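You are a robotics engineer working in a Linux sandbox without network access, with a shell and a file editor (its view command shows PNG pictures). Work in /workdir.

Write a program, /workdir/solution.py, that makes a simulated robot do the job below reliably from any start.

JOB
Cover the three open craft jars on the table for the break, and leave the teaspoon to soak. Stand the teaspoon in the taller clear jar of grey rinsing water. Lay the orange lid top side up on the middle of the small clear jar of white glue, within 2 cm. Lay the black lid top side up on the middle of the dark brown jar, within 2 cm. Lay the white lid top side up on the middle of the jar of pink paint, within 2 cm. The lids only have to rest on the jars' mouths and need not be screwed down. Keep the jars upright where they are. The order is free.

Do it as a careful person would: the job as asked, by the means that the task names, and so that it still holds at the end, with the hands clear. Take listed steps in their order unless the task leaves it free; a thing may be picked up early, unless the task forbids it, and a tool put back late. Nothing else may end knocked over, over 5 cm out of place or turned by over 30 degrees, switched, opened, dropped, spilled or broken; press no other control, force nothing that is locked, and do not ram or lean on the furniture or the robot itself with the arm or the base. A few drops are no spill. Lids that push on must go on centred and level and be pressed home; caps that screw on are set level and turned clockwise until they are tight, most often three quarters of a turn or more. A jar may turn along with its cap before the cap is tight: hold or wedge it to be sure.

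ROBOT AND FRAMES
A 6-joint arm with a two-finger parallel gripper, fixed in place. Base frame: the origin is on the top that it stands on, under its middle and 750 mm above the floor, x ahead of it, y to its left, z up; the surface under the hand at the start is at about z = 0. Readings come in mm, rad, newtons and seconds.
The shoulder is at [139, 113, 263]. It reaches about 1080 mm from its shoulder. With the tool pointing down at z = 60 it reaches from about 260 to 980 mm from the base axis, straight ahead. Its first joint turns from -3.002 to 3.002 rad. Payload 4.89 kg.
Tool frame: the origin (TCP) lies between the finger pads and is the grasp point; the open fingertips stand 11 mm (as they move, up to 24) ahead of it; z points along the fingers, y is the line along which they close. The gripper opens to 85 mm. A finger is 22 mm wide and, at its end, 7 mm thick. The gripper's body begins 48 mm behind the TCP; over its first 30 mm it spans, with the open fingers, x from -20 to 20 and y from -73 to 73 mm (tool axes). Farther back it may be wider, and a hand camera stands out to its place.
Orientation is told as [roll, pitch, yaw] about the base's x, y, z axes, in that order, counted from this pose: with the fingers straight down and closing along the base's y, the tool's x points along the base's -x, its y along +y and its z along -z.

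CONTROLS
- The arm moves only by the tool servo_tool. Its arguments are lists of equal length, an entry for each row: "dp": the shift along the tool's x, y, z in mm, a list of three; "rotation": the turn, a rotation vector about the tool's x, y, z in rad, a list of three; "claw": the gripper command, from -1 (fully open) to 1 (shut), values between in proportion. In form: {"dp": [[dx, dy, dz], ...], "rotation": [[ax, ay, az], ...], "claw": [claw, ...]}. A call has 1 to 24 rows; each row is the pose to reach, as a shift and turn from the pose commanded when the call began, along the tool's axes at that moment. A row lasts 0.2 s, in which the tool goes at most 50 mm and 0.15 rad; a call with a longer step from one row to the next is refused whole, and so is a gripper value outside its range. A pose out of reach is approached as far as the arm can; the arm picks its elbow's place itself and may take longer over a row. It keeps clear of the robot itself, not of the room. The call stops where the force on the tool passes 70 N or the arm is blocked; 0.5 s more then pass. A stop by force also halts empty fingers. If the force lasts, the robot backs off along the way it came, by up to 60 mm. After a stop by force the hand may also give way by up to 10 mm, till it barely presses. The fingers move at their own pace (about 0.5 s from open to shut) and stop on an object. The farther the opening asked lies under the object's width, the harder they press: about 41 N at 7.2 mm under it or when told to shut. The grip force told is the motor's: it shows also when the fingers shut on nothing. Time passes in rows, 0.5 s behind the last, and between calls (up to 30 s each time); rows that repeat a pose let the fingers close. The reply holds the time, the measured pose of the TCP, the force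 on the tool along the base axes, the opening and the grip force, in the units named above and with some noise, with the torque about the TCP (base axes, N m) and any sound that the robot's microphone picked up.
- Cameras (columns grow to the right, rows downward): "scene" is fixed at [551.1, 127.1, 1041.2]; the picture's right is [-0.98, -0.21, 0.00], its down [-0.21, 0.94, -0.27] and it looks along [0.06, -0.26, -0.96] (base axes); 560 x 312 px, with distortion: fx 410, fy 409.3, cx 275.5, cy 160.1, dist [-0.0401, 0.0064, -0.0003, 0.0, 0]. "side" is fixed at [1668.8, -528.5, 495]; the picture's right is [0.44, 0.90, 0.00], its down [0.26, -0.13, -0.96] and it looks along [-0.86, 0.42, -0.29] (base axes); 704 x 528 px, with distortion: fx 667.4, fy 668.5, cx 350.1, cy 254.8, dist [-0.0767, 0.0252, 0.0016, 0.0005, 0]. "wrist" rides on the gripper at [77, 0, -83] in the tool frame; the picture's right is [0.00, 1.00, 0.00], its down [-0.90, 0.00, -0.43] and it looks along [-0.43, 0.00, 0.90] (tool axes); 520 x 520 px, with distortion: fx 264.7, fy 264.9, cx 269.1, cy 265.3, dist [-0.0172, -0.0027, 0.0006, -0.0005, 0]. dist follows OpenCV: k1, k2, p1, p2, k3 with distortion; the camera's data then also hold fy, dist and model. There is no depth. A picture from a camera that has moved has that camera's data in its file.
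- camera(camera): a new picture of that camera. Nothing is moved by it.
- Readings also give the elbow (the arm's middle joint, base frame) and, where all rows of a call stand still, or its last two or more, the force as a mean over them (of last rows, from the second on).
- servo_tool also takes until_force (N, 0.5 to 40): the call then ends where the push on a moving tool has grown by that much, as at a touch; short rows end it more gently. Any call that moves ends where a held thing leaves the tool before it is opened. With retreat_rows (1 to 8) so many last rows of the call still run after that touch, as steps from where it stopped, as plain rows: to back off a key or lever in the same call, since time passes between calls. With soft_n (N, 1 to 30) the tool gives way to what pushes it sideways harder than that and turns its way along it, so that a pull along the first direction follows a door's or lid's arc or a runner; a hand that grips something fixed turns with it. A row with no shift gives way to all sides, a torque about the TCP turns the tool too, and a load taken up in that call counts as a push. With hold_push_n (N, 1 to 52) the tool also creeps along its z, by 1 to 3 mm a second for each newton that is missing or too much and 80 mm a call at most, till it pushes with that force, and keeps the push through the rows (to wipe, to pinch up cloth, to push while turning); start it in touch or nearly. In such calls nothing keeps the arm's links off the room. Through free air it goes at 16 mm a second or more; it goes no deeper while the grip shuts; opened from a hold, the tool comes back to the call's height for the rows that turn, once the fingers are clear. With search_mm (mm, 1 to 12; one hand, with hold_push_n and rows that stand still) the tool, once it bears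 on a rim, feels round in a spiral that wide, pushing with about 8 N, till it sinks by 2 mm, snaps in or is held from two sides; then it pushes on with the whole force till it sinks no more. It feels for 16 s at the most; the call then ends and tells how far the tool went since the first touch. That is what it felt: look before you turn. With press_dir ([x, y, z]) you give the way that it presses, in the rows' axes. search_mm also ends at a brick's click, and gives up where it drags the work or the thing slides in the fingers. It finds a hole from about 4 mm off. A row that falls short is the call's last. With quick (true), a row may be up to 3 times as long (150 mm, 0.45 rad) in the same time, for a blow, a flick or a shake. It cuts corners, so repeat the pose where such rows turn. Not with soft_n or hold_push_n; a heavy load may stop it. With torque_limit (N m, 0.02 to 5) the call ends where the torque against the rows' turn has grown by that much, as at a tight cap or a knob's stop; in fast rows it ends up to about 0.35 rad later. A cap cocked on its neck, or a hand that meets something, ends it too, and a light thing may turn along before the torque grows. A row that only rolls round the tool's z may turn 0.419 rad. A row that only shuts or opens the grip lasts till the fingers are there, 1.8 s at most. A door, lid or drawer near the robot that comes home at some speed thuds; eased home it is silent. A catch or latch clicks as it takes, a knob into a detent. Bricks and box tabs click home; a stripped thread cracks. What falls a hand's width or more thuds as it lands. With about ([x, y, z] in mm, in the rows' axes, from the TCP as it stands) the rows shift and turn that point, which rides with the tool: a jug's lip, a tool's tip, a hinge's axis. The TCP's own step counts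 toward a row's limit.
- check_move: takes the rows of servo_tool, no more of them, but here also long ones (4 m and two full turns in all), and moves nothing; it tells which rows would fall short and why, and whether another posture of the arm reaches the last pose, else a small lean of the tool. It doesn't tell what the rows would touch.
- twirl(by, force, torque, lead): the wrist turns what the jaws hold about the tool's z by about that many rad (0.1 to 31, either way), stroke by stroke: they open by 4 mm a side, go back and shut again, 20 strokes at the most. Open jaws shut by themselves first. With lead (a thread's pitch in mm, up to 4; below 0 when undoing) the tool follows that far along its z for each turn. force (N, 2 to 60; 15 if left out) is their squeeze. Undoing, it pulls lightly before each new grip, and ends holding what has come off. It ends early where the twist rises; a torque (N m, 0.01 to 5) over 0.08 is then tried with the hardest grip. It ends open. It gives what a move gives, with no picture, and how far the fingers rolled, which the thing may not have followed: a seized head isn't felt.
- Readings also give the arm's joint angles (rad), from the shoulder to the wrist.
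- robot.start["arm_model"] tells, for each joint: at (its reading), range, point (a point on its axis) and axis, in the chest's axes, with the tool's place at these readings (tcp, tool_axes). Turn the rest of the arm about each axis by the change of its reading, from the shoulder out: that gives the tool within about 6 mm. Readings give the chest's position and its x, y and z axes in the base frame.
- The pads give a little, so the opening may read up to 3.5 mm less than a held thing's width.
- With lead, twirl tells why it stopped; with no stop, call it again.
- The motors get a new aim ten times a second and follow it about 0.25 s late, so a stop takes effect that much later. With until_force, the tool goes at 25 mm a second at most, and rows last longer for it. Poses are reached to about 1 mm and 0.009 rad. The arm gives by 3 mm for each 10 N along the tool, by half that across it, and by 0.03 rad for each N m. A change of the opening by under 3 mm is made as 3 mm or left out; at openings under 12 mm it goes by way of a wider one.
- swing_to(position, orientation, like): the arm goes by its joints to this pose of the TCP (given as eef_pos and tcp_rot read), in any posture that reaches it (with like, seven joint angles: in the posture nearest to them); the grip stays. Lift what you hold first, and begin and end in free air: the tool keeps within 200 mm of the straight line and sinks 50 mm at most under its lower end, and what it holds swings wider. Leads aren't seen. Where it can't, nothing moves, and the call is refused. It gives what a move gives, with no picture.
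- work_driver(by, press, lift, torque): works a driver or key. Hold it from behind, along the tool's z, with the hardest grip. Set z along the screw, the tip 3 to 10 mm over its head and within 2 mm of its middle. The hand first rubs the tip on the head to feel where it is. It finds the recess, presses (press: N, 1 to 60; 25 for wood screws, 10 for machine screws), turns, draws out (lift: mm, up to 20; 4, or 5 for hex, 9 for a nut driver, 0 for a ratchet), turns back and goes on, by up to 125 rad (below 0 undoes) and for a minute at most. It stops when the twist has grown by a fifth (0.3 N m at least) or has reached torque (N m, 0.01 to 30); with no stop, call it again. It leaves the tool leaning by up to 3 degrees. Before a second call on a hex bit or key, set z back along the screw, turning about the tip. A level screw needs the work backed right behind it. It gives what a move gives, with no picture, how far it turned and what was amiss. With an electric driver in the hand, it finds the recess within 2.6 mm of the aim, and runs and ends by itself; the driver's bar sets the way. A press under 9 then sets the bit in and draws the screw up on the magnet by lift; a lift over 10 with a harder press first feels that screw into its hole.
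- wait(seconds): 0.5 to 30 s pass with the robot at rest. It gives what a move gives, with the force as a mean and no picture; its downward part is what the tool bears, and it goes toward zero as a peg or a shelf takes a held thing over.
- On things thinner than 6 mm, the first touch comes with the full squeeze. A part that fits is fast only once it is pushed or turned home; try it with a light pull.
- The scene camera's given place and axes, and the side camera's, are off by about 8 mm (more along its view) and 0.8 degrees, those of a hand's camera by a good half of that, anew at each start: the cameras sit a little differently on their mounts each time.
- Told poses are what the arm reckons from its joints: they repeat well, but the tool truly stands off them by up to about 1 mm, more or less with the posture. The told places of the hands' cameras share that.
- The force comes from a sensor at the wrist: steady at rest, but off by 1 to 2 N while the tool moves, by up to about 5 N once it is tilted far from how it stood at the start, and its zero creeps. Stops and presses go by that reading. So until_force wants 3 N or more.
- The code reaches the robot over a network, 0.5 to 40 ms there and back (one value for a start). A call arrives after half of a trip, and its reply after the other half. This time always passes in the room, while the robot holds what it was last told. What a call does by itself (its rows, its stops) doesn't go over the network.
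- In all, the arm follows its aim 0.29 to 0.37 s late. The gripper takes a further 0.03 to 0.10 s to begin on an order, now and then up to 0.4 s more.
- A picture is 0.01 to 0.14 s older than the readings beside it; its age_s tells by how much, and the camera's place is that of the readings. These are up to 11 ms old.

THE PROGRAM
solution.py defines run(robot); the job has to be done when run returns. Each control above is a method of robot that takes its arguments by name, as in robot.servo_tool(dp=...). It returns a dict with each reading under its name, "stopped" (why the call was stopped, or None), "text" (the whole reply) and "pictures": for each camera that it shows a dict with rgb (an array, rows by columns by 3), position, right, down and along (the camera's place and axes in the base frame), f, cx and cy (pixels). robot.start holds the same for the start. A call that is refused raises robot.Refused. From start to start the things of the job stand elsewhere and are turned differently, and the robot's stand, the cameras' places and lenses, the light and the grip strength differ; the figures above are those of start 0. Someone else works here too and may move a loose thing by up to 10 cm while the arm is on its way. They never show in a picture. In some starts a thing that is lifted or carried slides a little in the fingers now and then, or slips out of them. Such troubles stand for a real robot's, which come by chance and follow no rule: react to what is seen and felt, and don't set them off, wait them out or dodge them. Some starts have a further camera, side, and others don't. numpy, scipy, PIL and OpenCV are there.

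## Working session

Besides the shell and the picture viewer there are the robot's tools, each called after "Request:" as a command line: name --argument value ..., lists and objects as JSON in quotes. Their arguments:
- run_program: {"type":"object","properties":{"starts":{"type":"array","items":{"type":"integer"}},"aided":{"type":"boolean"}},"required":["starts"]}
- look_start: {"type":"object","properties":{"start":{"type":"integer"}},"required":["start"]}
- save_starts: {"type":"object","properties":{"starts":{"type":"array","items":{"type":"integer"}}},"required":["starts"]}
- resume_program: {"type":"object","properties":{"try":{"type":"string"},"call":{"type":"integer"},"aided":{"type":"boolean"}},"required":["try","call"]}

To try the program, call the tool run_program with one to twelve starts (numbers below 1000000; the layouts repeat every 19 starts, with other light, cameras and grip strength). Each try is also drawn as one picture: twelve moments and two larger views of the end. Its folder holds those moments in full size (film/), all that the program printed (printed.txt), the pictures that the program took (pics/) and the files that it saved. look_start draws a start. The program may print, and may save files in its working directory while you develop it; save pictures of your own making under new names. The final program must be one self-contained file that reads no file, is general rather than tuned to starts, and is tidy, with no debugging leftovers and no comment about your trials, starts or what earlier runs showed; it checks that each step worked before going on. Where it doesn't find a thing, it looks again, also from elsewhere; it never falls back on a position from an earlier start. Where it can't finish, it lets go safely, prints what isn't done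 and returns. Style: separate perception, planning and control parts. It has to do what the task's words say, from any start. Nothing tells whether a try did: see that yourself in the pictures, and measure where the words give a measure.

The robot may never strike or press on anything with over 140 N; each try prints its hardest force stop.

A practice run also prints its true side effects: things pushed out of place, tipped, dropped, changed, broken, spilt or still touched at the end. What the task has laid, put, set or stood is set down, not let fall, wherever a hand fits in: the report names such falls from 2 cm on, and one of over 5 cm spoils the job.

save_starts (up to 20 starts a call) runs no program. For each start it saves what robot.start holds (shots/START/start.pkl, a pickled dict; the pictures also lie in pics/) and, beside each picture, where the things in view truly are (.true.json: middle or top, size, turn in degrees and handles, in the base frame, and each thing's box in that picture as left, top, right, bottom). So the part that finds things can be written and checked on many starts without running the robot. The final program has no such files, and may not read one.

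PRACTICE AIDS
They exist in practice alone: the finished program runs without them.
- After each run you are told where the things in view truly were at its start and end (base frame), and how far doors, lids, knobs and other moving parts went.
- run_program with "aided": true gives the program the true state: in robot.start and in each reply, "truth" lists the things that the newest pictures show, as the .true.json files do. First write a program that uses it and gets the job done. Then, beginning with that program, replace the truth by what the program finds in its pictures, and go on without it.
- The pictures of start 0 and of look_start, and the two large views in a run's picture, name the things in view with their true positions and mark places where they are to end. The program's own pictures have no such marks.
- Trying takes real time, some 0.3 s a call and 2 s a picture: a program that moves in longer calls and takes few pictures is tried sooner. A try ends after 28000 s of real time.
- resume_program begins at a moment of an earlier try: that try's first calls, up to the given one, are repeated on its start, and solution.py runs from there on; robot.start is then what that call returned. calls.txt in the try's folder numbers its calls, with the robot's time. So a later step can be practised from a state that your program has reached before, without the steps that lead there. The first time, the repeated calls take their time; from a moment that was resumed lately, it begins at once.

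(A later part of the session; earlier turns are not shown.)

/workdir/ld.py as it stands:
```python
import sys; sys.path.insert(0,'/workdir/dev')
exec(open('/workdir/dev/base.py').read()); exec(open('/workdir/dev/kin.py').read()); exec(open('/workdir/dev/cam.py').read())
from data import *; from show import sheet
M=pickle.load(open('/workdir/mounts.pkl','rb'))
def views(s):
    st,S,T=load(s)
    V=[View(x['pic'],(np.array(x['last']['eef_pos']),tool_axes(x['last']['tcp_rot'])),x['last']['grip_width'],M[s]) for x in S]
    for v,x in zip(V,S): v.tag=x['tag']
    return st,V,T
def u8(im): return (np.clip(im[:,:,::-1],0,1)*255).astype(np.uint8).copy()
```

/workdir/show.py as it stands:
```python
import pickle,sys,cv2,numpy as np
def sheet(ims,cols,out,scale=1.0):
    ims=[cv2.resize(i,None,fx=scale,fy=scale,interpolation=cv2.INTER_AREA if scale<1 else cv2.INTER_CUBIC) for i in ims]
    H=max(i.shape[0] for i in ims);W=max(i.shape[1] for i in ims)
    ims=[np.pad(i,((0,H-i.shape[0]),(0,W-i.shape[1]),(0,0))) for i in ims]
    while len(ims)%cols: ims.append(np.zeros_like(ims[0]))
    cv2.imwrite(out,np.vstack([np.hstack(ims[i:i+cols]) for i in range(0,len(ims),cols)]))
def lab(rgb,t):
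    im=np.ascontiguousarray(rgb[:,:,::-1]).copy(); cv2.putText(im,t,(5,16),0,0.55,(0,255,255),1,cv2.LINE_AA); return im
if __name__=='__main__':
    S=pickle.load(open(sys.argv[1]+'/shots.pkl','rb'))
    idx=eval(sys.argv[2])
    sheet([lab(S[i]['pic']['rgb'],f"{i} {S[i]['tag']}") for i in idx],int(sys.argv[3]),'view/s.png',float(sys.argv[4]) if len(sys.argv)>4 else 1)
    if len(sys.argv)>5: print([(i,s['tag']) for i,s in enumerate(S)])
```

View /workdir/view/s.png

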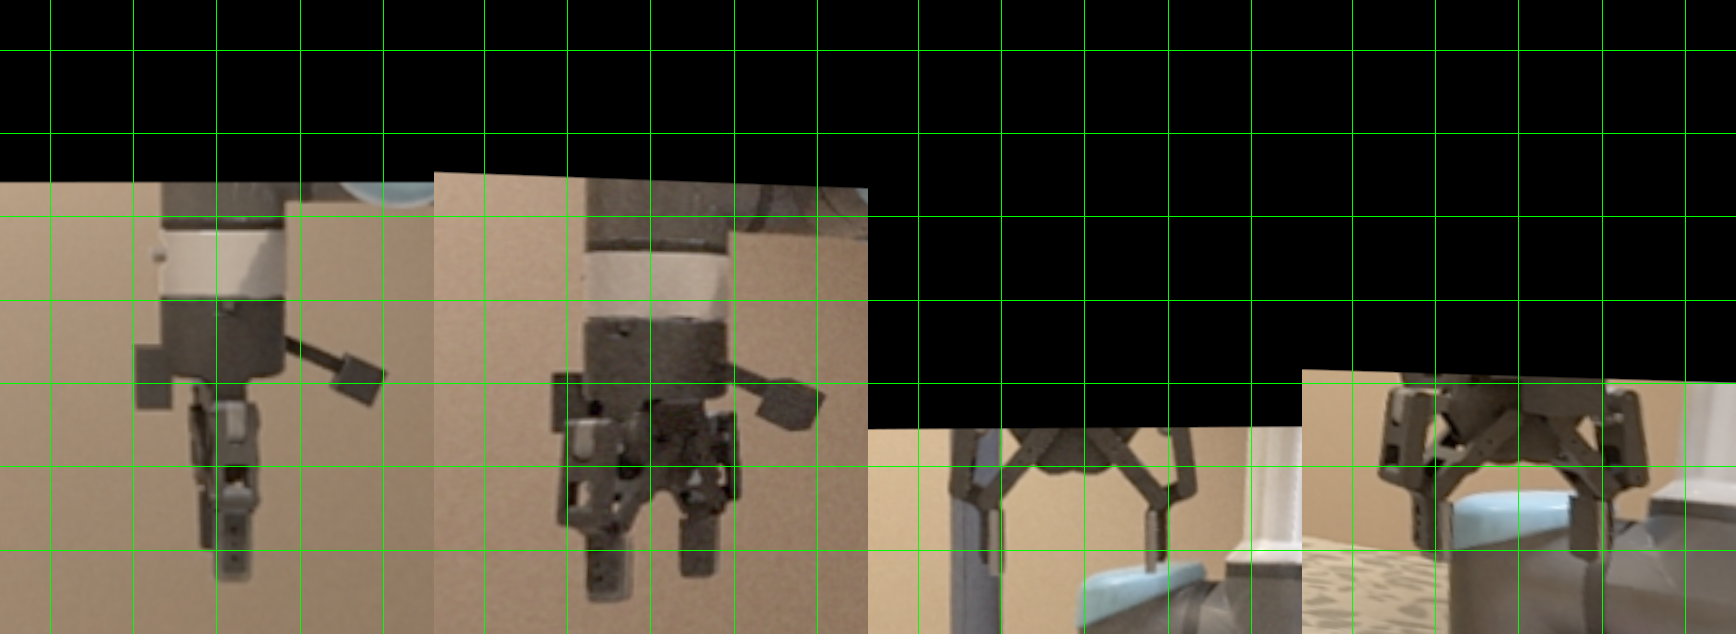

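```bash
cd /workdir; ls; ls dev; cat dev/base.py; cat dev/kin.py
```

```text
crop.py
dev
ld.py
mosaic.py
mounts.pkl
pics
runs
shots
show.py
solution.py
start0
summ.py
t1.py
t2.py
t3.py
t4.py
t5.py
t6.py
t7.py
view
base.py
cam.py
data.py
e1.py
e2.py
e3.py
kin.py
import numpy as np, cv2, pickle, json, time
from scipy.spatial.transform import Rotation
np.set_printoptions(precision=2,suppress=True,linewidth=200)
DOWN = np.diag([-1.0, 1.0, -1.0])
UP = np.array([0,0,1.0])
def rot(v): return Rotation.from_rotvec(v).as_matrix()
def tool_axes(rpy): return Rotation.from_euler('xyz', rpy).as_matrix() @ DOWN
def ori(yaw, pitch=0.0, roll=0.0): return tool_axes([roll,pitch,yaw])
def tip_ahead(w):
    return 24.0-13.0*(1-np.sqrt(1-((w/2-5)/57)**2))/(1-np.sqrt(1-(37.5/57)**2))
def claw(w): return float(np.clip(1-2*w/85.0,-1,1))
class Hand:
    def __init__(s, robot):
        s.robot=robot; s.r=robot.start; s.claw=-1.0; s.shots=[]
    @property
    def p(s): return np.array(s.r['eef_pos'],float)
    @property
    def R(s): return tool_axes(s.r['tcp_rot'])
    def rows(s, poses, **kw):
        for i in range(0,len(poses),24):
            p,R=s.p,s.R
            ch=poses[i:i+24]
            dp=[(R.T@(q-p)).tolist() for q,_ in ch]
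            rv=[Rotation.from_matrix(R.T@Q).as_rotvec().tolist() for _,Q in ch]
            s.r=s.robot.servo_tool(dp=dp,rotation=rv,claw=[s.claw]*len(ch),**kw)
            if s.r['stopped']:
                print('stopped',s.r['stopped']); break
        return s.r
    def move(s,p,R=None,step=35,turn=0.11,**kw):
        p=np.array(p,float); R=s.R if R is None else R
        p0,R0=s.p,s.R
        rv=Rotation.from_matrix(R0.T@R).as_rotvec()
        n=max(1,int(np.ceil(max(np.linalg.norm(p-p0)/step,np.linalg.norm(rv)/turn))))
        return s.rows([(p0+(p-p0)*t,R0@rot(rv*t)) for t in np.arange(1,n+1)/n],**kw)
    def grip(s,w):
        s.claw=claw(w)
        s.r=s.robot.servo_tool(dp=[[0,0,0]]*2,rotation=[[0,0,0]]*2,claw=[s.claw]*2)
        return s.r
    def shot(s,tag,cam='wrist'):
        r=s.robot.camera(camera=cam)
        s.shots.append(dict(tag=tag,cam=cam,pic=r['pictures'][cam],reply={k:v for k,v in r.items() if k!='pictures'},last={k:v for k,v in s.r.items() if k!='pictures'}))
        return r
    def say(s,tag):
        r=s.r
        print(tag,'t',r['t'],r['eef_pos'],r['tcp_rot'],'F',r['wrist_force'],'w',r['grip_width'],r['grasp_force'],r['stopped'],'pics',list(r.get('pictures',{})))
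    def save(s): pickle.dump(s.shots,open('shots.pkl','wb'))
def unit(v): return v/np.linalg.norm(v,axis=-1,keepdims=True)
def dot(a,b): return np.sum(a*b,axis=-1)
def wrap(a): return (a+np.pi)%(2*np.pi)-np.pi
class Arm:
    def __init__(self, start):
        model = start["arm_model"]
        point, axis = np.array(model["point"]), np.array(model["axis"])
        side = axis[1]
        in_plane = lambda v: np.linalg.norm(v - side * (v @ side))
        self.origin = np.array(start["chest position"]) + point[0]
        self.upper = in_plane(point[3] - point[1])
        self.fore = in_plane(point[4] - point[3])
        self.offset = (point[5] - point[0]) @ side
        self.wrist = abs((point[6] - point[5]) @ axis[5])
        self.hand = (np.array(model["tcp"]) - point[5]) @ axis[6]
        self.limits = np.array(model["range"])[[0, 1, 3, 4, 5, 6]] + [0.06, -0.06]
        self.limits[2, 0] = 0.25
        self.limits[4] = 0.45, np.pi - 0.45
    @staticmethod
    def _plane(turn):
        c, s, zero = np.cos(turn), np.sin(turn), np.zeros_like(turn)
        return np.stack([c, s, zero], -1), np.stack([-s, c, zero], -1)
    def inverse(self, position, axes):
        x, z = axes[..., 0], axes[..., 2]
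        w = position - self.hand * z - self.origin
        span = np.maximum(np.hypot(w[..., 0], w[..., 1]), self.offset)
        turn = np.arctan2(w[..., 1], w[..., 0]) - np.arcsin(self.offset / span)
        ahead, side = self._plane(turn)
        swing = np.arcsin(np.clip(-dot(z, side), -1, 1))
        pitch = np.arctan2(-dot(z, ahead), -z[..., 2])
        link = np.cos(pitch)[..., None] * ahead - np.sin(pitch)[..., None] * UP
        w = w - self.wrist * link
        a, b = dot(w, ahead), w[..., 2]
        elbow = np.arccos(np.clip((a * a + b * b - self.upper ** 2 - self.fore ** 2) / (2 * self.upper * self.fore), -1, 1))
        shoulder = np.arctan2(a, b) - np.arctan2(self.fore * np.sin(elbow), self.upper + self.fore * np.cos(elbow))
        roll = np.arctan2(dot(x, np.cross(link, z)), -dot(x, link))
        q = np.stack([turn, shoulder, elbow, shoulder + elbow - pitch, swing + np.pi / 2, roll], -1)
        return q, np.all((q > self.limits[:, 0]) & (q < self.limits[:, 1]), -1) & (a > 0)
    def forward(self, q):
        turn, shoulder, elbow, bend, swing, roll = (q[..., i, None] for i in range(6))
        ahead, side = self._plane(turn[..., 0])
        lean = lambda angle: np.sin(angle) * ahead + np.cos(angle) * UP
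        pitch = shoulder + elbow - bend
        link = lean(pitch + np.pi / 2)
        z = -np.sin(swing) * lean(pitch) + np.cos(swing) * side
        x = -np.cos(roll) * link + np.sin(roll) * np.cross(link, z)
        at_elbow = self.origin + self.upper * lean(shoulder)
        first = at_elbow + self.fore * lean(shoulder + elbow)
        second = first + self.offset * side
        third = second + self.wrist * link
        return third + self.hand * z, np.stack([x, np.cross(z, x), z], -1), np.stack([at_elbow, first, second, third], -2)
def ease(n):
    t=np.arange(1,n+1)/n
    return t*t*(3-2*t)
def jmove(h,arm,p,R):
    q0,_=arm.inverse(h.p,h.R); q1,ok=arm.inverse(np.array(p,float),R)
    if not ok: print('NOT OK',p,q1); return False
    n=2
    while True:
        P,Q,_=arm.forward(q0+np.r_[0,ease(n)][:,None]*(q1-q0))
        if np.linalg.norm(np.diff(P,axis=0),axis=1).max()<46 and Rotation.from_matrix(np.swapaxes(Q[:-1],1,2)@Q[1:]).magnitude().max()<0.14: break
        n+=1
    h.rows(list(zip(P[1:],Q[1:]))+[(P[-1],Q[-1])])
    return True
```

```bash
cd /workdir; cat dev/cam.py; cat dev/ld.py dev/data.py dev/show.py; cat dev/e3.py
```

```text
import itertools
from scipy import ndimage, optimize, signal
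LENS = np.array([77.0, 0.0, -83.0])
class Grid:
    def __init__(self, low, high, step):
        self.low, self.step = np.array(low[:2], float), step
        xs, ys = (np.arange(low[i], high[i], step) for i in (0, 1))
        self.xy = np.stack(np.meshgrid(xs, ys), -1)
        self.shape = self.xy.shape[:2]
    @classmethod
    def around(cls, centre, reach, step):
        return cls(np.asarray(centre[:2]) - reach, np.asarray(centre[:2]) + reach, step)
    def place(self, column, row):
        return self.low + self.step * np.array([column, row], float).T
    def cell(self, points):
        column, row = np.moveaxis((np.asarray(points)[..., :2] - self.low) / self.step, -1, 0)
        return (np.clip(np.rint(row), 0, self.shape[0] - 1).astype(int), np.clip(np.rint(column), 0, self.shape[1] - 1).astype(int))
class View:
    def __init__(self, picture, tool=None, opening=85.0, mount=np.zeros(6)):
        self.lens = np.array([[picture["f"], 0, picture["cx"]], [0, picture.get("fy", picture["f"]), picture["cy"]], [0, 0, 1]])
        size = picture["rgb"].shape[1::-1]
        maps = cv2.initUndistortRectifyMap(self.lens, np.array(picture.get("dist", np.zeros(5)), float), None, self.lens, size, cv2.CV_32FC1)
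        self.rgb = cv2.remap(picture["rgb"], *maps, cv2.INTER_CUBIC, borderMode=cv2.BORDER_REPLICATE).astype(np.float32) / 255
        axes = np.column_stack([picture[k] for k in ("right", "down", "along")])
        self.told = np.array(picture["position"], float), Rotation.from_matrix(axes).as_matrix()
        self.tool, self.opening = tool, opening
        self.remount(mount)
    def remount(self, mount):
        position, axes = self.told
        self.position, self.axes = position + axes @ mount[:3], axes @ rot(mount[3:])
        self.free = np.pad(np.ones(np.subtract(self.rgb.shape[:2], 4), np.uint8), 2)
        if self.tool is not None:
            self._hide_hand()
    def _hide_hand(self):
        tcp, axes = self.tool
        half, tip = self.opening / 2, tip_ahead(self.opening)
        pad = [(x, half + y, tip + z) for x in (-12, 12) for y in (-1, 9) for z in (1, -40)]
        link = [(x, half + y, tip - 38) for x in (-20, 20) for y in (-1, 26)] + [(x, y, -66) for x in (-20, 20) for y in (8, 76)]
        body = [(x, y, z) for x in (-20, 20) for y in (0, 40) for z in (-46, -66)]
        for part in (pad, link, body):
            for side in (1, -1):
                self.hide(tcp + np.array(part) * (1, side, 1) @ axes.T)
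    def hide(self, corners):
        cv2.fillConvexPoly(self.free, cv2.convexHull(np.rint(self.project(corners)).astype(np.int32)), 0)
    def project(self, points):
        local = (points - self.position) @ self.axes @ self.lens.T
        return np.clip(local[..., :2] / np.maximum(local[..., 2:], 1.0), -9999, 9999)
    def sample(self, points, image=None):
        uv = self.project(points).astype(np.float32).reshape(-1, points.shape[-2], 2)
        colour = cv2.remap(self.rgb if image is None else image, uv, None, cv2.INTER_LINEAR)
        seen = cv2.remap(self.free, uv, None, cv2.INTER_NEAREST)
        return colour.reshape(*points.shape[:-1], -1), seen.reshape(points.shape[:-1]) > 0
    def from_above(self, grid, z=0.0, slant=1.25, image=None):
        corner = np.r_[grid.low, z] - self.position
        warp = self.lens @ self.axes.T @ np.column_stack([(grid.step, 0, 0), (0, grid.step, 0), corner])
        flat = lambda picture, way: cv2.warpPerspective(picture, warp, grid.shape[::-1], flags=way | cv2.WARP_INVERSE_MAP)
        near = np.zeros(grid.shape, np.uint8)
        cv2.circle(near, tuple(np.rint(-corner[:2] / grid.step).astype(int).tolist()), int(-slant * corner[2] / grid.step), 1, -1)
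        return flat(self.rgb if image is None else image, cv2.INTER_LINEAR), (flat(self.free, cv2.INTER_NEAREST) & near) > 0
def blur(image, sigma):
    return cv2.GaussianBlur(image, (0, 0), sigma)
def peak(score):
    row, column = np.unravel_index(np.argmax(score), score.shape)
    if not (0 < row < score.shape[0] - 1 and 0 < column < score.shape[1] - 1):
        return None
    def vertex(a, b, c): return 0.5 * (a - c) / min(a - 2 * b + c, -1e-9)
    return np.array([column + vertex(*score[row, column - 1:column + 2]), row + vertex(*score[row - 1:row + 2, column])])
def edge_field(colour, seen, step, floor=0.015):
    level = np.log(blur(colour, 0.8) + 0.08)
    gx, gy = (cv2.Sobel(level, cv2.CV_32F, *d, scale=1 / (8 * step)) for d in ((1, 0), (0, 1)))
    xx, yy, xy = (cv2.transform(p, np.full((1, 3), 1 / 3)) for p in (gx * gx, gy * gy, gx * gy))
    inner = cv2.erode(seen.astype(np.uint8), np.ones((5, 5)))
    scale = inner / (xx + yy + floor ** 2)
    return (xx - yy) * scale, 2 * xy * scale, inner.astype(np.float32)
def ring_support(field, radius, step):
    reach = int(radius / step) + 3
    x, y = np.meshgrid(*[np.arange(-reach, reach + 1) * step] * 2)
    ring = np.exp(-0.5 * ((np.hypot(x, y) - radius) / (0.5 * step)) ** 2)
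    ring /= ring.sum()
    angle = 2 * np.arctan2(y, x)
    cos, sin, seen = (cv2.filter2D(f, -1, ring * k, borderType=cv2.BORDER_CONSTANT) for f, k in zip(field, (np.cos(angle), np.sin(angle), 1)))
    return cos + sin, seen
import pickle,glob,json,numpy as np,os
NAMES={'orange lid':'glue jar lid','black lid':'resin jar lid','white lid':'pink paint jar lid','glue jar':'glue jar','brown jar':'resin jar','paint jar':'pink paint jar','water jar':'water jar','teaspoon':'teaspoon'}
def load(s):
    d=glob.glob(f'/workdir/runs/00[45]_start{s}')[0]
    S=pickle.load(open(d+'/shots.pkl','rb')); st=pickle.load(open(d+'/start.pkl','rb'))
    T={t['name']:t for t in st['truth']}
    for x in S: T.update({t['name']:t for t in x['reply']['truth']})
    return st,S,T
def run(robot):
    h=Hand(robot); arm=Arm(robot.start)
    T={t['name']:t for t in robot.start['truth']}
    p=robot.start['pictures']['scene']
    aim=p['position']-p['along']*p['position'][2]/p['along'][2]
    out=unit((aim-arm.origin)*[1,1,0]); az=np.arctan2(out[1],out[0]); side=np.cross(UP,out)
    pickle.dump({k:v for k,v in robot.start.items()},open('start.pkl','wb'))
    for f,l in ((260,-200),(520,-200),(780,-200),(760,0),(780,200),(520,200),(520,0),(260,0),(260,200)):
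        n=arm.origin*[1,1,0]+out*f+side*l
        yaw=az-np.sign(l)*np.radians(50 if f>300 else 20)
        R=ori(yaw)
        if jmove(h,arm,n+[0,0,280]-R[:,0]*77,R):
            r=h.shot('survey'); T.update({t['name']:t for t in r['truth']})
    rng=np.random.default_rng(int(abs(h.p[0]*100+p['position'][0]*10)))
    names=['glue jar','pink paint jar','resin jar','water jar','glue jar lid','resin jar lid','pink paint jar lid','teaspoon']
    for n in sorted(names,key=lambda n:np.hypot(*T[n]['centre'][:2])):
        c=np.array(T[n]['centre'],float)*[1,1,0]; a=np.arctan2(c[1],c[0]-60); rad=np.hypot(c[0]-60,c[1])
        for k in range(200):
            R=ori(a+(rng.uniform(-2.4,2.4) if rad>350 else rng.uniform(-.3,.3)),0 if k<20 else rng.uniform(-0.4,0.4))
            t=c+np.r_[rng.normal(0,4,2),rng.uniform(190,215)+(25 if n=='water jar' else 0)]-R@[77,0,-83]
            q,ok=arm.inverse(t,R)
            if ok and q[2]<2.7: break
        if h.p[2]<165: 
            q,ok=arm.inverse(h.p+[0,0,50],h.R)
            if ok: h.move(h.p+[0,0,50])
        if arm.inverse(t+[0,0,50],R)[1]: jmove(h,arm,t+[0,0,50],R)
        jmove(h,arm,t,R); r=h.shot(n); T.update({t['name']:t for t in r['truth']})
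    h.save()cat: dev/ld.py: No such file or directory
cat: dev/show.py: No such file or directory
```

```bash
cd /workdir; for f in t2 t3 t4 t5 t6 t7; do echo "#### $f"; cat dev/$f.py; done
```

```text
#### t2
#### t3
#### t4
#### t5
#### t6
#### t7cat: dev/t2.py: No such file or directory
cat: dev/t3.py: No such file or directory
cat: dev/t4.py: No such file or directory
cat: dev/t5.py: No such file or directory
cat: dev/t6.py: No such file or directory
cat: dev/t7.py: No such file or directory
```

```bash
cd /workdir; for f in ld show t1 t2 t3 t4 t5 t6 t7; do echo "#### $f"; cat $f.py; done
```

```text
#### ld
import sys; sys.path.insert(0,'/workdir/dev')
exec(open('/workdir/dev/base.py').read()); exec(open('/workdir/dev/kin.py').read()); exec(open('/workdir/dev/cam.py').read())
from data import *; from show import sheet
M=pickle.load(open('/workdir/mounts.pkl','rb'))
def views(s):
    st,S,T=load(s)
    V=[View(x['pic'],(np.array(x['last']['eef_pos']),tool_axes(x['last']['tcp_rot'])),x['last']['grip_width'],M[s]) for x in S]
    for v,x in zip(V,S): v.tag=x['tag']
    return st,V,T
def u8(im): return (np.clip(im[:,:,::-1],0,1)*255).astype(np.uint8).copy()
#### show
import pickle,sys,cv2,numpy as np
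def sheet(ims,cols,out,scale=1.0):
    ims=[cv2.resize(i,None,fx=scale,fy=scale,interpolation=cv2.INTER_AREA if scale<1 else cv2.INTER_CUBIC) for i in ims]
    H=max(i.shape[0] for i in ims);W=max(i.shape[1] for i in ims)
    ims=[np.pad(i,((0,H-i.shape[0]),(0,W-i.shape[1]),(0,0))) for i in ims]
    while len(ims)%cols: ims.append(np.zeros_like(ims[0]))
    cv2.imwrite(out,np.vstack([np.hstack(ims[i:i+cols]) for i in range(0,len(ims),cols)]))
def lab(rgb,t):
    im=np.ascontiguousarray(rgb[:,:,::-1]).copy(); cv2.putText(im,t,(5,16),0,0.55,(0,255,255),1,cv2.LINE_AA); return im
if __name__=='__main__':
    S=pickle.load(open(sys.argv[1]+'/shots.pkl','rb'))
    idx=eval(sys.argv[2])
    sheet([lab(S[i]['pic']['rgb'],f"{i} {S[i]['tag']}") for i in idx],int(sys.argv[3]),'view/s.png',float(sys.argv[4]) if len(sys.argv)>4 else 1)
    if len(sys.argv)>5: print([(i,s['tag']) for i,s in enumerate(S)])
#### t1
import sys; sys.path.insert(0,'dev')
from base import *
from show import sheet
import glob
S=pickle.load(open('runs/002_start0/shots.pkl','rb'))
np.set_printoptions(precision=4)
for s in S[:12]:
    if s['cam']!='wrist': continue
    p=s['pic']; R=tool_axes(s['last']['tcp_rot']); C=np.c_[p['right'],p['down'],p['along']]
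    print(s['tag'],R.T@(p['position']-s['last']['eef_pos']),(R.T@C).T.ravel(),p['age_s'])
np.set_printoptions(precision=1)
def proj(p,X):
    d=X-p['position']; z=d@p['along']; x=d@p['right']/z; y=d@p['down']/z
    k1,k2,p1,p2,k3=p['dist']; r2=x*x+y*y; k=1+k1*r2+k2*r2*r2
    return np.stack([p['f']*(x*k+2*p1*x*y+p2*(r2+2*x*x))+p['cx'],p['fy']*(y*k+p1*(r2+2*y*y)+2*p2*x*y)+p['cy']],-1)
ims=[]
for s in range(19):
    d=pickle.load(open(f'shots/{s}/start.pkl','rb')); p=d['pictures']['scene']
    aim=p['position']-p['along']*p['position'][2]/p['along'][2]
    T={t['name']:t for f in glob.glob(f'shots/{s}/pics/*.true.json') for t in json.load(open(f))['things']}
    P=np.array([T[n]['centre'] for n in T if 'jar' in n or 'spoon' in n])
    a0=np.arctan2(aim[1],aim[0]-60); u=np.array([np.cos(a0),np.sin(a0),0]); v=np.array([-u[1],u[0],0]); Q=P-[60,0,0]
    print(s,aim[:2],P.mean(0)[:2],'fwd',(Q@u).min().round(),(Q@u).max().round(),'lat',(Q@v).min().round(),(Q@v).max().round())
    if s in (3,8,10,15,17,13):
        g=np.arange(-400,400,1.5); X=np.stack(np.meshgrid(g,-g),-1); X=np.dstack([X,np.full(X.shape[:2],100.)])
        uv=proj(p,X).astype(np.float32); im=cv2.remap(np.ascontiguousarray(p['rgb'][:,:,::-1]),uv[...,0],uv[...,1],cv2.INTER_CUBIC)
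        im=np.clip(im*1.6,0,255).astype(np.uint8)
        for k in range(-300,400,100):
            i=int((k+400)/1.5); cv2.line(im,(i,0),(i,533),(0,255,0) if k else (0,0,255),1); cv2.line(im,(0,i),(533,i),(0,255,0) if k else (0,0,255),1)
        ims.append(im)
sheet(ims,3,'view/s.png')
#### t2
import sys; sys.path.insert(0,'dev')
exec(open('dev/base.py').read()); exec(open('dev/kin.py').read()); exec(open('dev/cam.py').read())
from data import *; from show import sheet
M={}
for s in range(19,38):
    st,S,T=load(s)
    V=[View(x['pic'],(np.array(x['last']['eef_pos']),tool_axes(x['last']['tcp_rot'])),x['last']['grip_width']) for x in S]
    t=time.time(); n=sum(x['tag']=='survey' for x in S); m=calibrate(V[:n]); i=calibrate.info
    for v in V: v.remount(m)
    m2=calibrate(V,m)
    print(s,n,m*[1,1,1,1e3,1e3,1e3],i[0],round(i[1],2),i[2]*[1,1,1,1e3,1e3,1e3],round(time.time()-t,1),(m2-m)*[1,1,1,1e3,1e3,1e3])
    M[s]=m
    if s in(19,20,21,22,23,24):
        im=(V[3].rgb[:,:,::-1]*255).astype(np.uint8).copy(); im[V[3].free==0]//=2; im[V[3].free==0,2]+=80; M[-s]=im
sheet([M[-s] for s in range(19,25)],3,'view/s.png')
pickle.dump(M,open('mounts.pkl','wb'))
#### t3
from ld import *
rs=np.arange(20,41,0.25); hs=np.arange(0,90,1.0); a=np.linspace(0,2*np.pi,72,endpoint=False)
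acc={n:[np.zeros((len(hs),len(rs)-2)),0] for n in NAMES.values() if n!='teaspoon'}
for s in range(19,38,2):
    st,V,T=views(s)
    for n in acc:
        c=np.array(T[n]['centre'][:2])
        P=np.zeros((len(hs),len(rs),72,3)); P[...,0]=c[0]+rs[:,None]*np.cos(a); P[...,1]=c[1]+rs[:,None]*np.sin(a); P[...,2]=hs[:,None,None]
        for v in V:
            if np.linalg.norm(v.position[:2]-c)>0.7*v.position[2]: continue
            col,seen=v.sample(P)
            if seen.mean()<0.97: continue
            L=np.log(col+0.03); g=np.linalg.norm(L[:,2:]-L[:,:-2],axis=-1)/0.5
            acc[n][0]+=(g/(g+0.08)).mean(-1); acc[n][1]+=1
ims=[]
for n,(A,k) in acc.items():
    A=A/k; mx=(A==ndimage.maximum_filter(A,(7,7)))
    o=sorted([(round(A[i,j],2),rs[j+1],hs[i]) for i,j in zip(*np.nonzero(mx))],reverse=True)[:5]
    print(n,k,[tuple(map(float,x)) for x in o])
    im=cv2.applyColorMap(cv2.resize(((A-A.min())/np.ptp(A)*255).astype(np.uint8)[::-1],None,fx=3,fy=4),cv2.COLORMAP_VIRIDIS); cv2.putText(im,n,(3,14),0,0.5,(255,255,255)); ims.append(im)
sheet(ims,7,'view/s.png')
#### t4
from ld import *
RINGS={'lid':[(31.3,11.5)],'fill':[(27,21),(28.3,50)],'dark':[(28.5,50)],'water':[(34.3,42),(36.5,80)]}
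OWN={'lid':['glue jar lid','resin jar lid','pink paint jar lid'],'fill':['glue jar','pink paint jar'],'dark':['resin jar'],'water':['water jar']}
res={}
for s in range(19,38):
    st,V,T=views(s); V=[v for v in V if v.tag=='survey']
    spots=np.array([v.position[:2] for v in V]); g=Grid(spots.min(0)-250,spots.max(0)+250,1.5)
    t=time.time(); line=f'{s} '
    for k,rings in RINGS.items():
        tot=0
        for r,h in rings:
            A=B=0
            for v in V:
                sc,seen=ring_support(edge_field(*v.from_above(g,h,1.1),g.step),r,g.step)
                w=(seen>0.6)*1.0; A=A+sc*w; B=B+seen*w
            tot=tot+A/(B+0.3)/len(rings)
        mx=(tot==ndimage.maximum_filter(tot,15))&(tot>0.15)
        C=sorted([(tot[i,j],g.place(j,i)) for i,j in zip(*np.nonzero(mx))],key=lambda x:-x[0])
        out=[]
        for sc,p in C[:len(OWN[k])+2]:
            n=min(T,key=lambda n:np.linalg.norm(T[n]['centre'][:2]-p)); d=np.linalg.norm(T[n]['centre'][:2]-p)
            out.append(f"{sc:.2f}"+('*' if n in OWN[k] and d<3 else f"({n[:7] if d<40 else '-'})"))
        line+=k+': '+' '.join(out)+' | '
    print(line,round(time.time()-t,1))
#### t5
from ld import *
RINGS={'lid':[(31.3,11.5)],'fill':[(27,21),(28.3,50)],'dark':[(28.5,50)],'water':[(34.3,42),(36.5,80)]}
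KIND={'glue jar lid':'lid','resin jar lid':'lid','pink paint jar lid':'lid','glue jar':'fill','pink paint jar':'fill','resin jar':'dark','water jar':'water'}
def circle(c,r,z,n=48):
    a=np.linspace(0,2*np.pi,n,endpoint=False); r=np.atleast_1d(r)[:,None]
    return np.stack([c[0]+r*np.cos(a),c[1]+r*np.sin(a),z+0*r*a],-1)
def tint(v,c,r,z):
    col,seen=v.sample(circle(c,r*np.linspace(.2,.75,5),z))
    if seen.mean()<0.6: return None
    ref,ok=v.sample(circle(c,np.linspace(42,85,8),0))
    ref=ref[ok]; ref=ref[np.ptp(ref,axis=1)<0.4*ref.max(1)]
    if len(ref)<30: return None
    b=ref.mean(1); ref=np.median(ref[b>=np.percentile(b,65)],0)
    q=np.median(col[seen],0)/ref
    return np.array([q.mean(),(q[0]-q[1])/q.mean(),(q[2]-q[1])/q.mean()])
D={n:[[],[],[],[]] for n in list(KIND)+['steel dish']}
for s in range(19,38):
    st,V,T=views(s)
    for n in D:
        if n not in T: continue
        c=np.array(T[n]['centre'][:2]); rings=RINGS[KIND.get(n,'lid')]
        f=[tint(v,c,*rings[0]) for v in V if v.tag=='survey' and np.linalg.norm(v.position[:2]-c)<0.9*v.position[2]]
        f=[x for x in f if x is not None]
        if f: D[n][0].append(np.median(f,0))
        for v in V:
            if v.tag==n:
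                D[n][1].append(tint(v,c,*rings[0]))
                g=Grid.around(c,70,1.0); o=[]
                for k,rs in RINGS.items():
                    tot=sum(ring_support(edge_field(*v.from_above(g,h),g.step),r,g.step)[0] for r,h in rs)/len(rs)
                    o.append(tot.max())
                    if k==KIND[n]: D[n][3].append(g.place(*peak(tot))-c)
                D[n][2].append(o)
for n,d in D.items():
    print(n)
    for k,x in zip(('survey tint','close tint','close scores lid/fill/dark/water','err'),d):
        if len(x): x=np.array(x); print('   ',k,x.min(0),x.max(0))
#### t6
from ld import *
A=[];B=[];C=[]
for s in range(19,38):
    st,V,T=views(s)
    for v in V:
        if v.tag=='glue jar': A.append(u8(v.from_above(Grid.around(T[v.tag]['centre'],40,0.43),21)[0]))
        if v.tag=='pink paint jar' and s<30: A.append(u8(v.from_above(Grid.around(T[v.tag]['centre'],40,0.43),21)[0]))
        if v.tag=='teaspoon':
            t=T[v.tag]; a=np.radians(t['yaw']); u=np.array([np.cos(a),np.sin(a),0]); w=np.array([-u[1],u[0],0])
            x,y=np.meshgrid(np.arange(-80,80,160/465),np.arange(-25,25,160/465))
            P=np.array(t['centre'])+x[...,None]*u+y[...,None]*w; P[...,2]=np.interp(x,[-70,20,30,70],[3,12,11,11])
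            im=u8(v.sample(P)[0]); B.append(im); C.append(v.sample(P)[0])
sheet(A,10,'view/a.png'); m=np.median(C,0); 
B.append(u8(m)); sheet(B,4,'view/b.png')
a=cv2.imread('view/a.png');b=cv2.imread('view/b.png'); W=max(a.shape[1],b.shape[1])
cv2.imwrite('view/s.png',np.vstack([np.pad(i,((0,0),(0,W-i.shape[1]),(0,0))) for i in (a,b)]))
g=m.mean(-1); xs=np.arange(-80,80,160/465); ys=np.arange(-25,25,160/465)
for x in (-71,-70,-69,-67,-65,-60,-50,-40,-30,-20,-10,0,10,15,20,23,26,30,35,40,45,50,55,60,65,68,69,70,71):
    col=g[:,np.argmin(abs(xs-x))]; bg=np.median(np.r_[col[:15],col[-15:]]); d=np.nonzero(col<(bg+col.min())/2)[0]
    print(x,ys[d[0]].round(1),ys[d[-1]].round(1),round(col.min()/bg,2),end=' | ')
#### t7
from ld import *
X=np.array([-70,-68,-64,-40,-10,15,20,23,26,30,35,40,45,50,55,60,65,68,70.]); W=np.array([1.5,3.6,4.3,4.0,3.0,2.3,3.0,5,7.8,10.8,13.1,14.1,14.4,14,12.9,10.9,8.2,5.2,2])
xs=np.arange(-66,68,2.); zs=np.arange(-2,20,0.5); A=np.zeros((len(zs),len(xs))); N=0
for s in range(19,38):
    st,V,T=views(s); t=T['teaspoon']; a=np.radians(t['yaw']); u=np.array([np.cos(a),np.sin(a),0]); w=np.array([-u[1],u[0],0]); c=np.array(t['centre'])*[1,1,0]
    for v in V:
        d=c-v.position
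        if np.linalg.norm(d)>420 or not 0.25<abs(d@w/d[2])<0.9: continue
        def P(y): return c+xs[None,:,None]*u+y[None,:,None]*w+zs[:,None,None]*UP
        h=np.interp(xs,X,W); L=lambda y: v.sample(P(y))[0].mean(-1)
        if not v.sample(P(h))[1].all(): continue
        A+=sum(np.abs(L(k*(h+0.8))-L(k*(h-0.8))) for k in(1,-1)); N+=1
A=cv2.GaussianBlur(A,(0,0),1.0)
print(N,[(int(x),float(zs[i])) for x,i in zip(xs,A.argmax(0))][::3])
ims=[]
for s in (4,8,14,3):
    d=pickle.load(open(f'shots/{s}/start.pkl','rb')); v=View(d['pictures']['side']); p=np.array(d['eef_pos']); R=tool_axes(d['tcp_rot'])
    a,z=np.meshgrid(np.arange(-130,130,0.6),np.arange(-330,50,0.6)); ax=0 if s in(4,8) else 1
    im=u8(v.sample(p+a[...,None]*R[:,ax]+z[...,None]*R[:,2])[0]**0.6)
    for k in range(-100,101,50): i=int((k+130)/0.6); cv2.line(im,(i,0),(i,700),(0,255,0),1)
    for k in range(-300,1,50): i=int((k+330)/0.6); cv2.line(im,(0,i),(700,i),(0,255,0),1)
    ims.append(im)
sheet(ims,4,'view/s.png')
```

View /workdir/start0/pics/000_side.png

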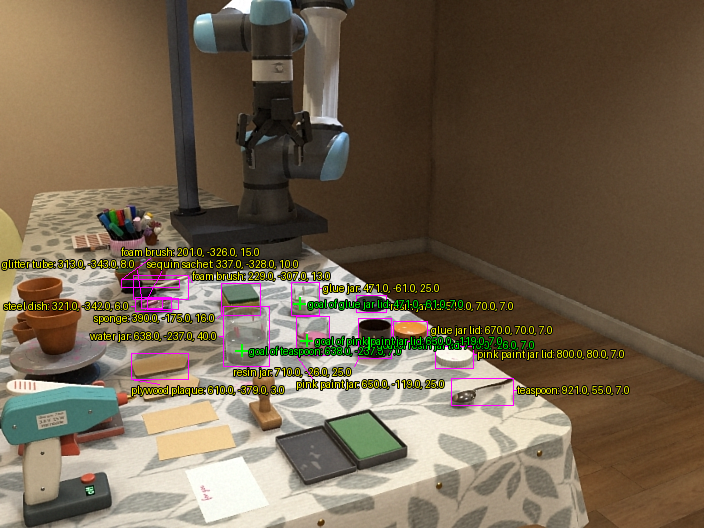

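View /workdir/start0/pics/000_wrist.png

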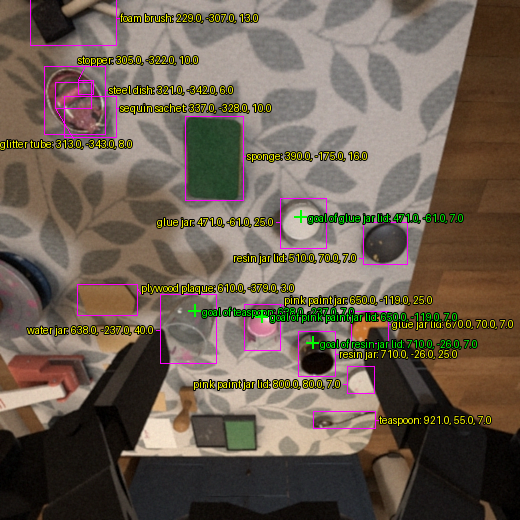

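```bash
cd /workdir; python3 show.py runs/002_start0 "[15,16,17,18,19,20,22,25,26,32,35,36]" 4 0.9 x
```

```text
[(0, 'start'), (1, 'survey'), (2, 'glue jar'), (3, 'pink paint jar'), (4, 'resin jar'), (5, 'water jar'), (6, 'glue jar lid'), (7, 'resin jar lid'), (8, 'pink paint jar lid'), (9, 'teaspoon'), (10, 'grip0'), (11, 'grip30'), (12, 'grip63'), (13, 'grip85'), (14, 'sc'), (15, 'at glue jar lid'), (16, 'held glue jar lid'), (17, 'lifted glue jar lid'), (18, 'near glue jar'), (19, 'over glue jar'), (20, 'down glue jar'), (21, 'side'), (22, 'done glue jar'), (23, 'side'), (24, 'sc'), (25, 'at resin jar lid'), (26, 'held resin jar lid'), (27, 'lifted resin jar lid'), (28, 'near resin jar'), (29, 'over resin jar'), (30, 'down resin jar'), (31, 'side'), (32, 'done resin jar'), (33, 'side'), (34, 'sc'), (35, 'at pink paint jar lid'), (36, 'held pink paint jar lid'), (37, 'lifted pink paint jar lid'), (38, 'near pink paint jar'), (39, 'over pink paint jar'), (40, 'down pink paint jar'), (41, 'side'), (42, 'done pink paint jar'), (43, 'side')]
```

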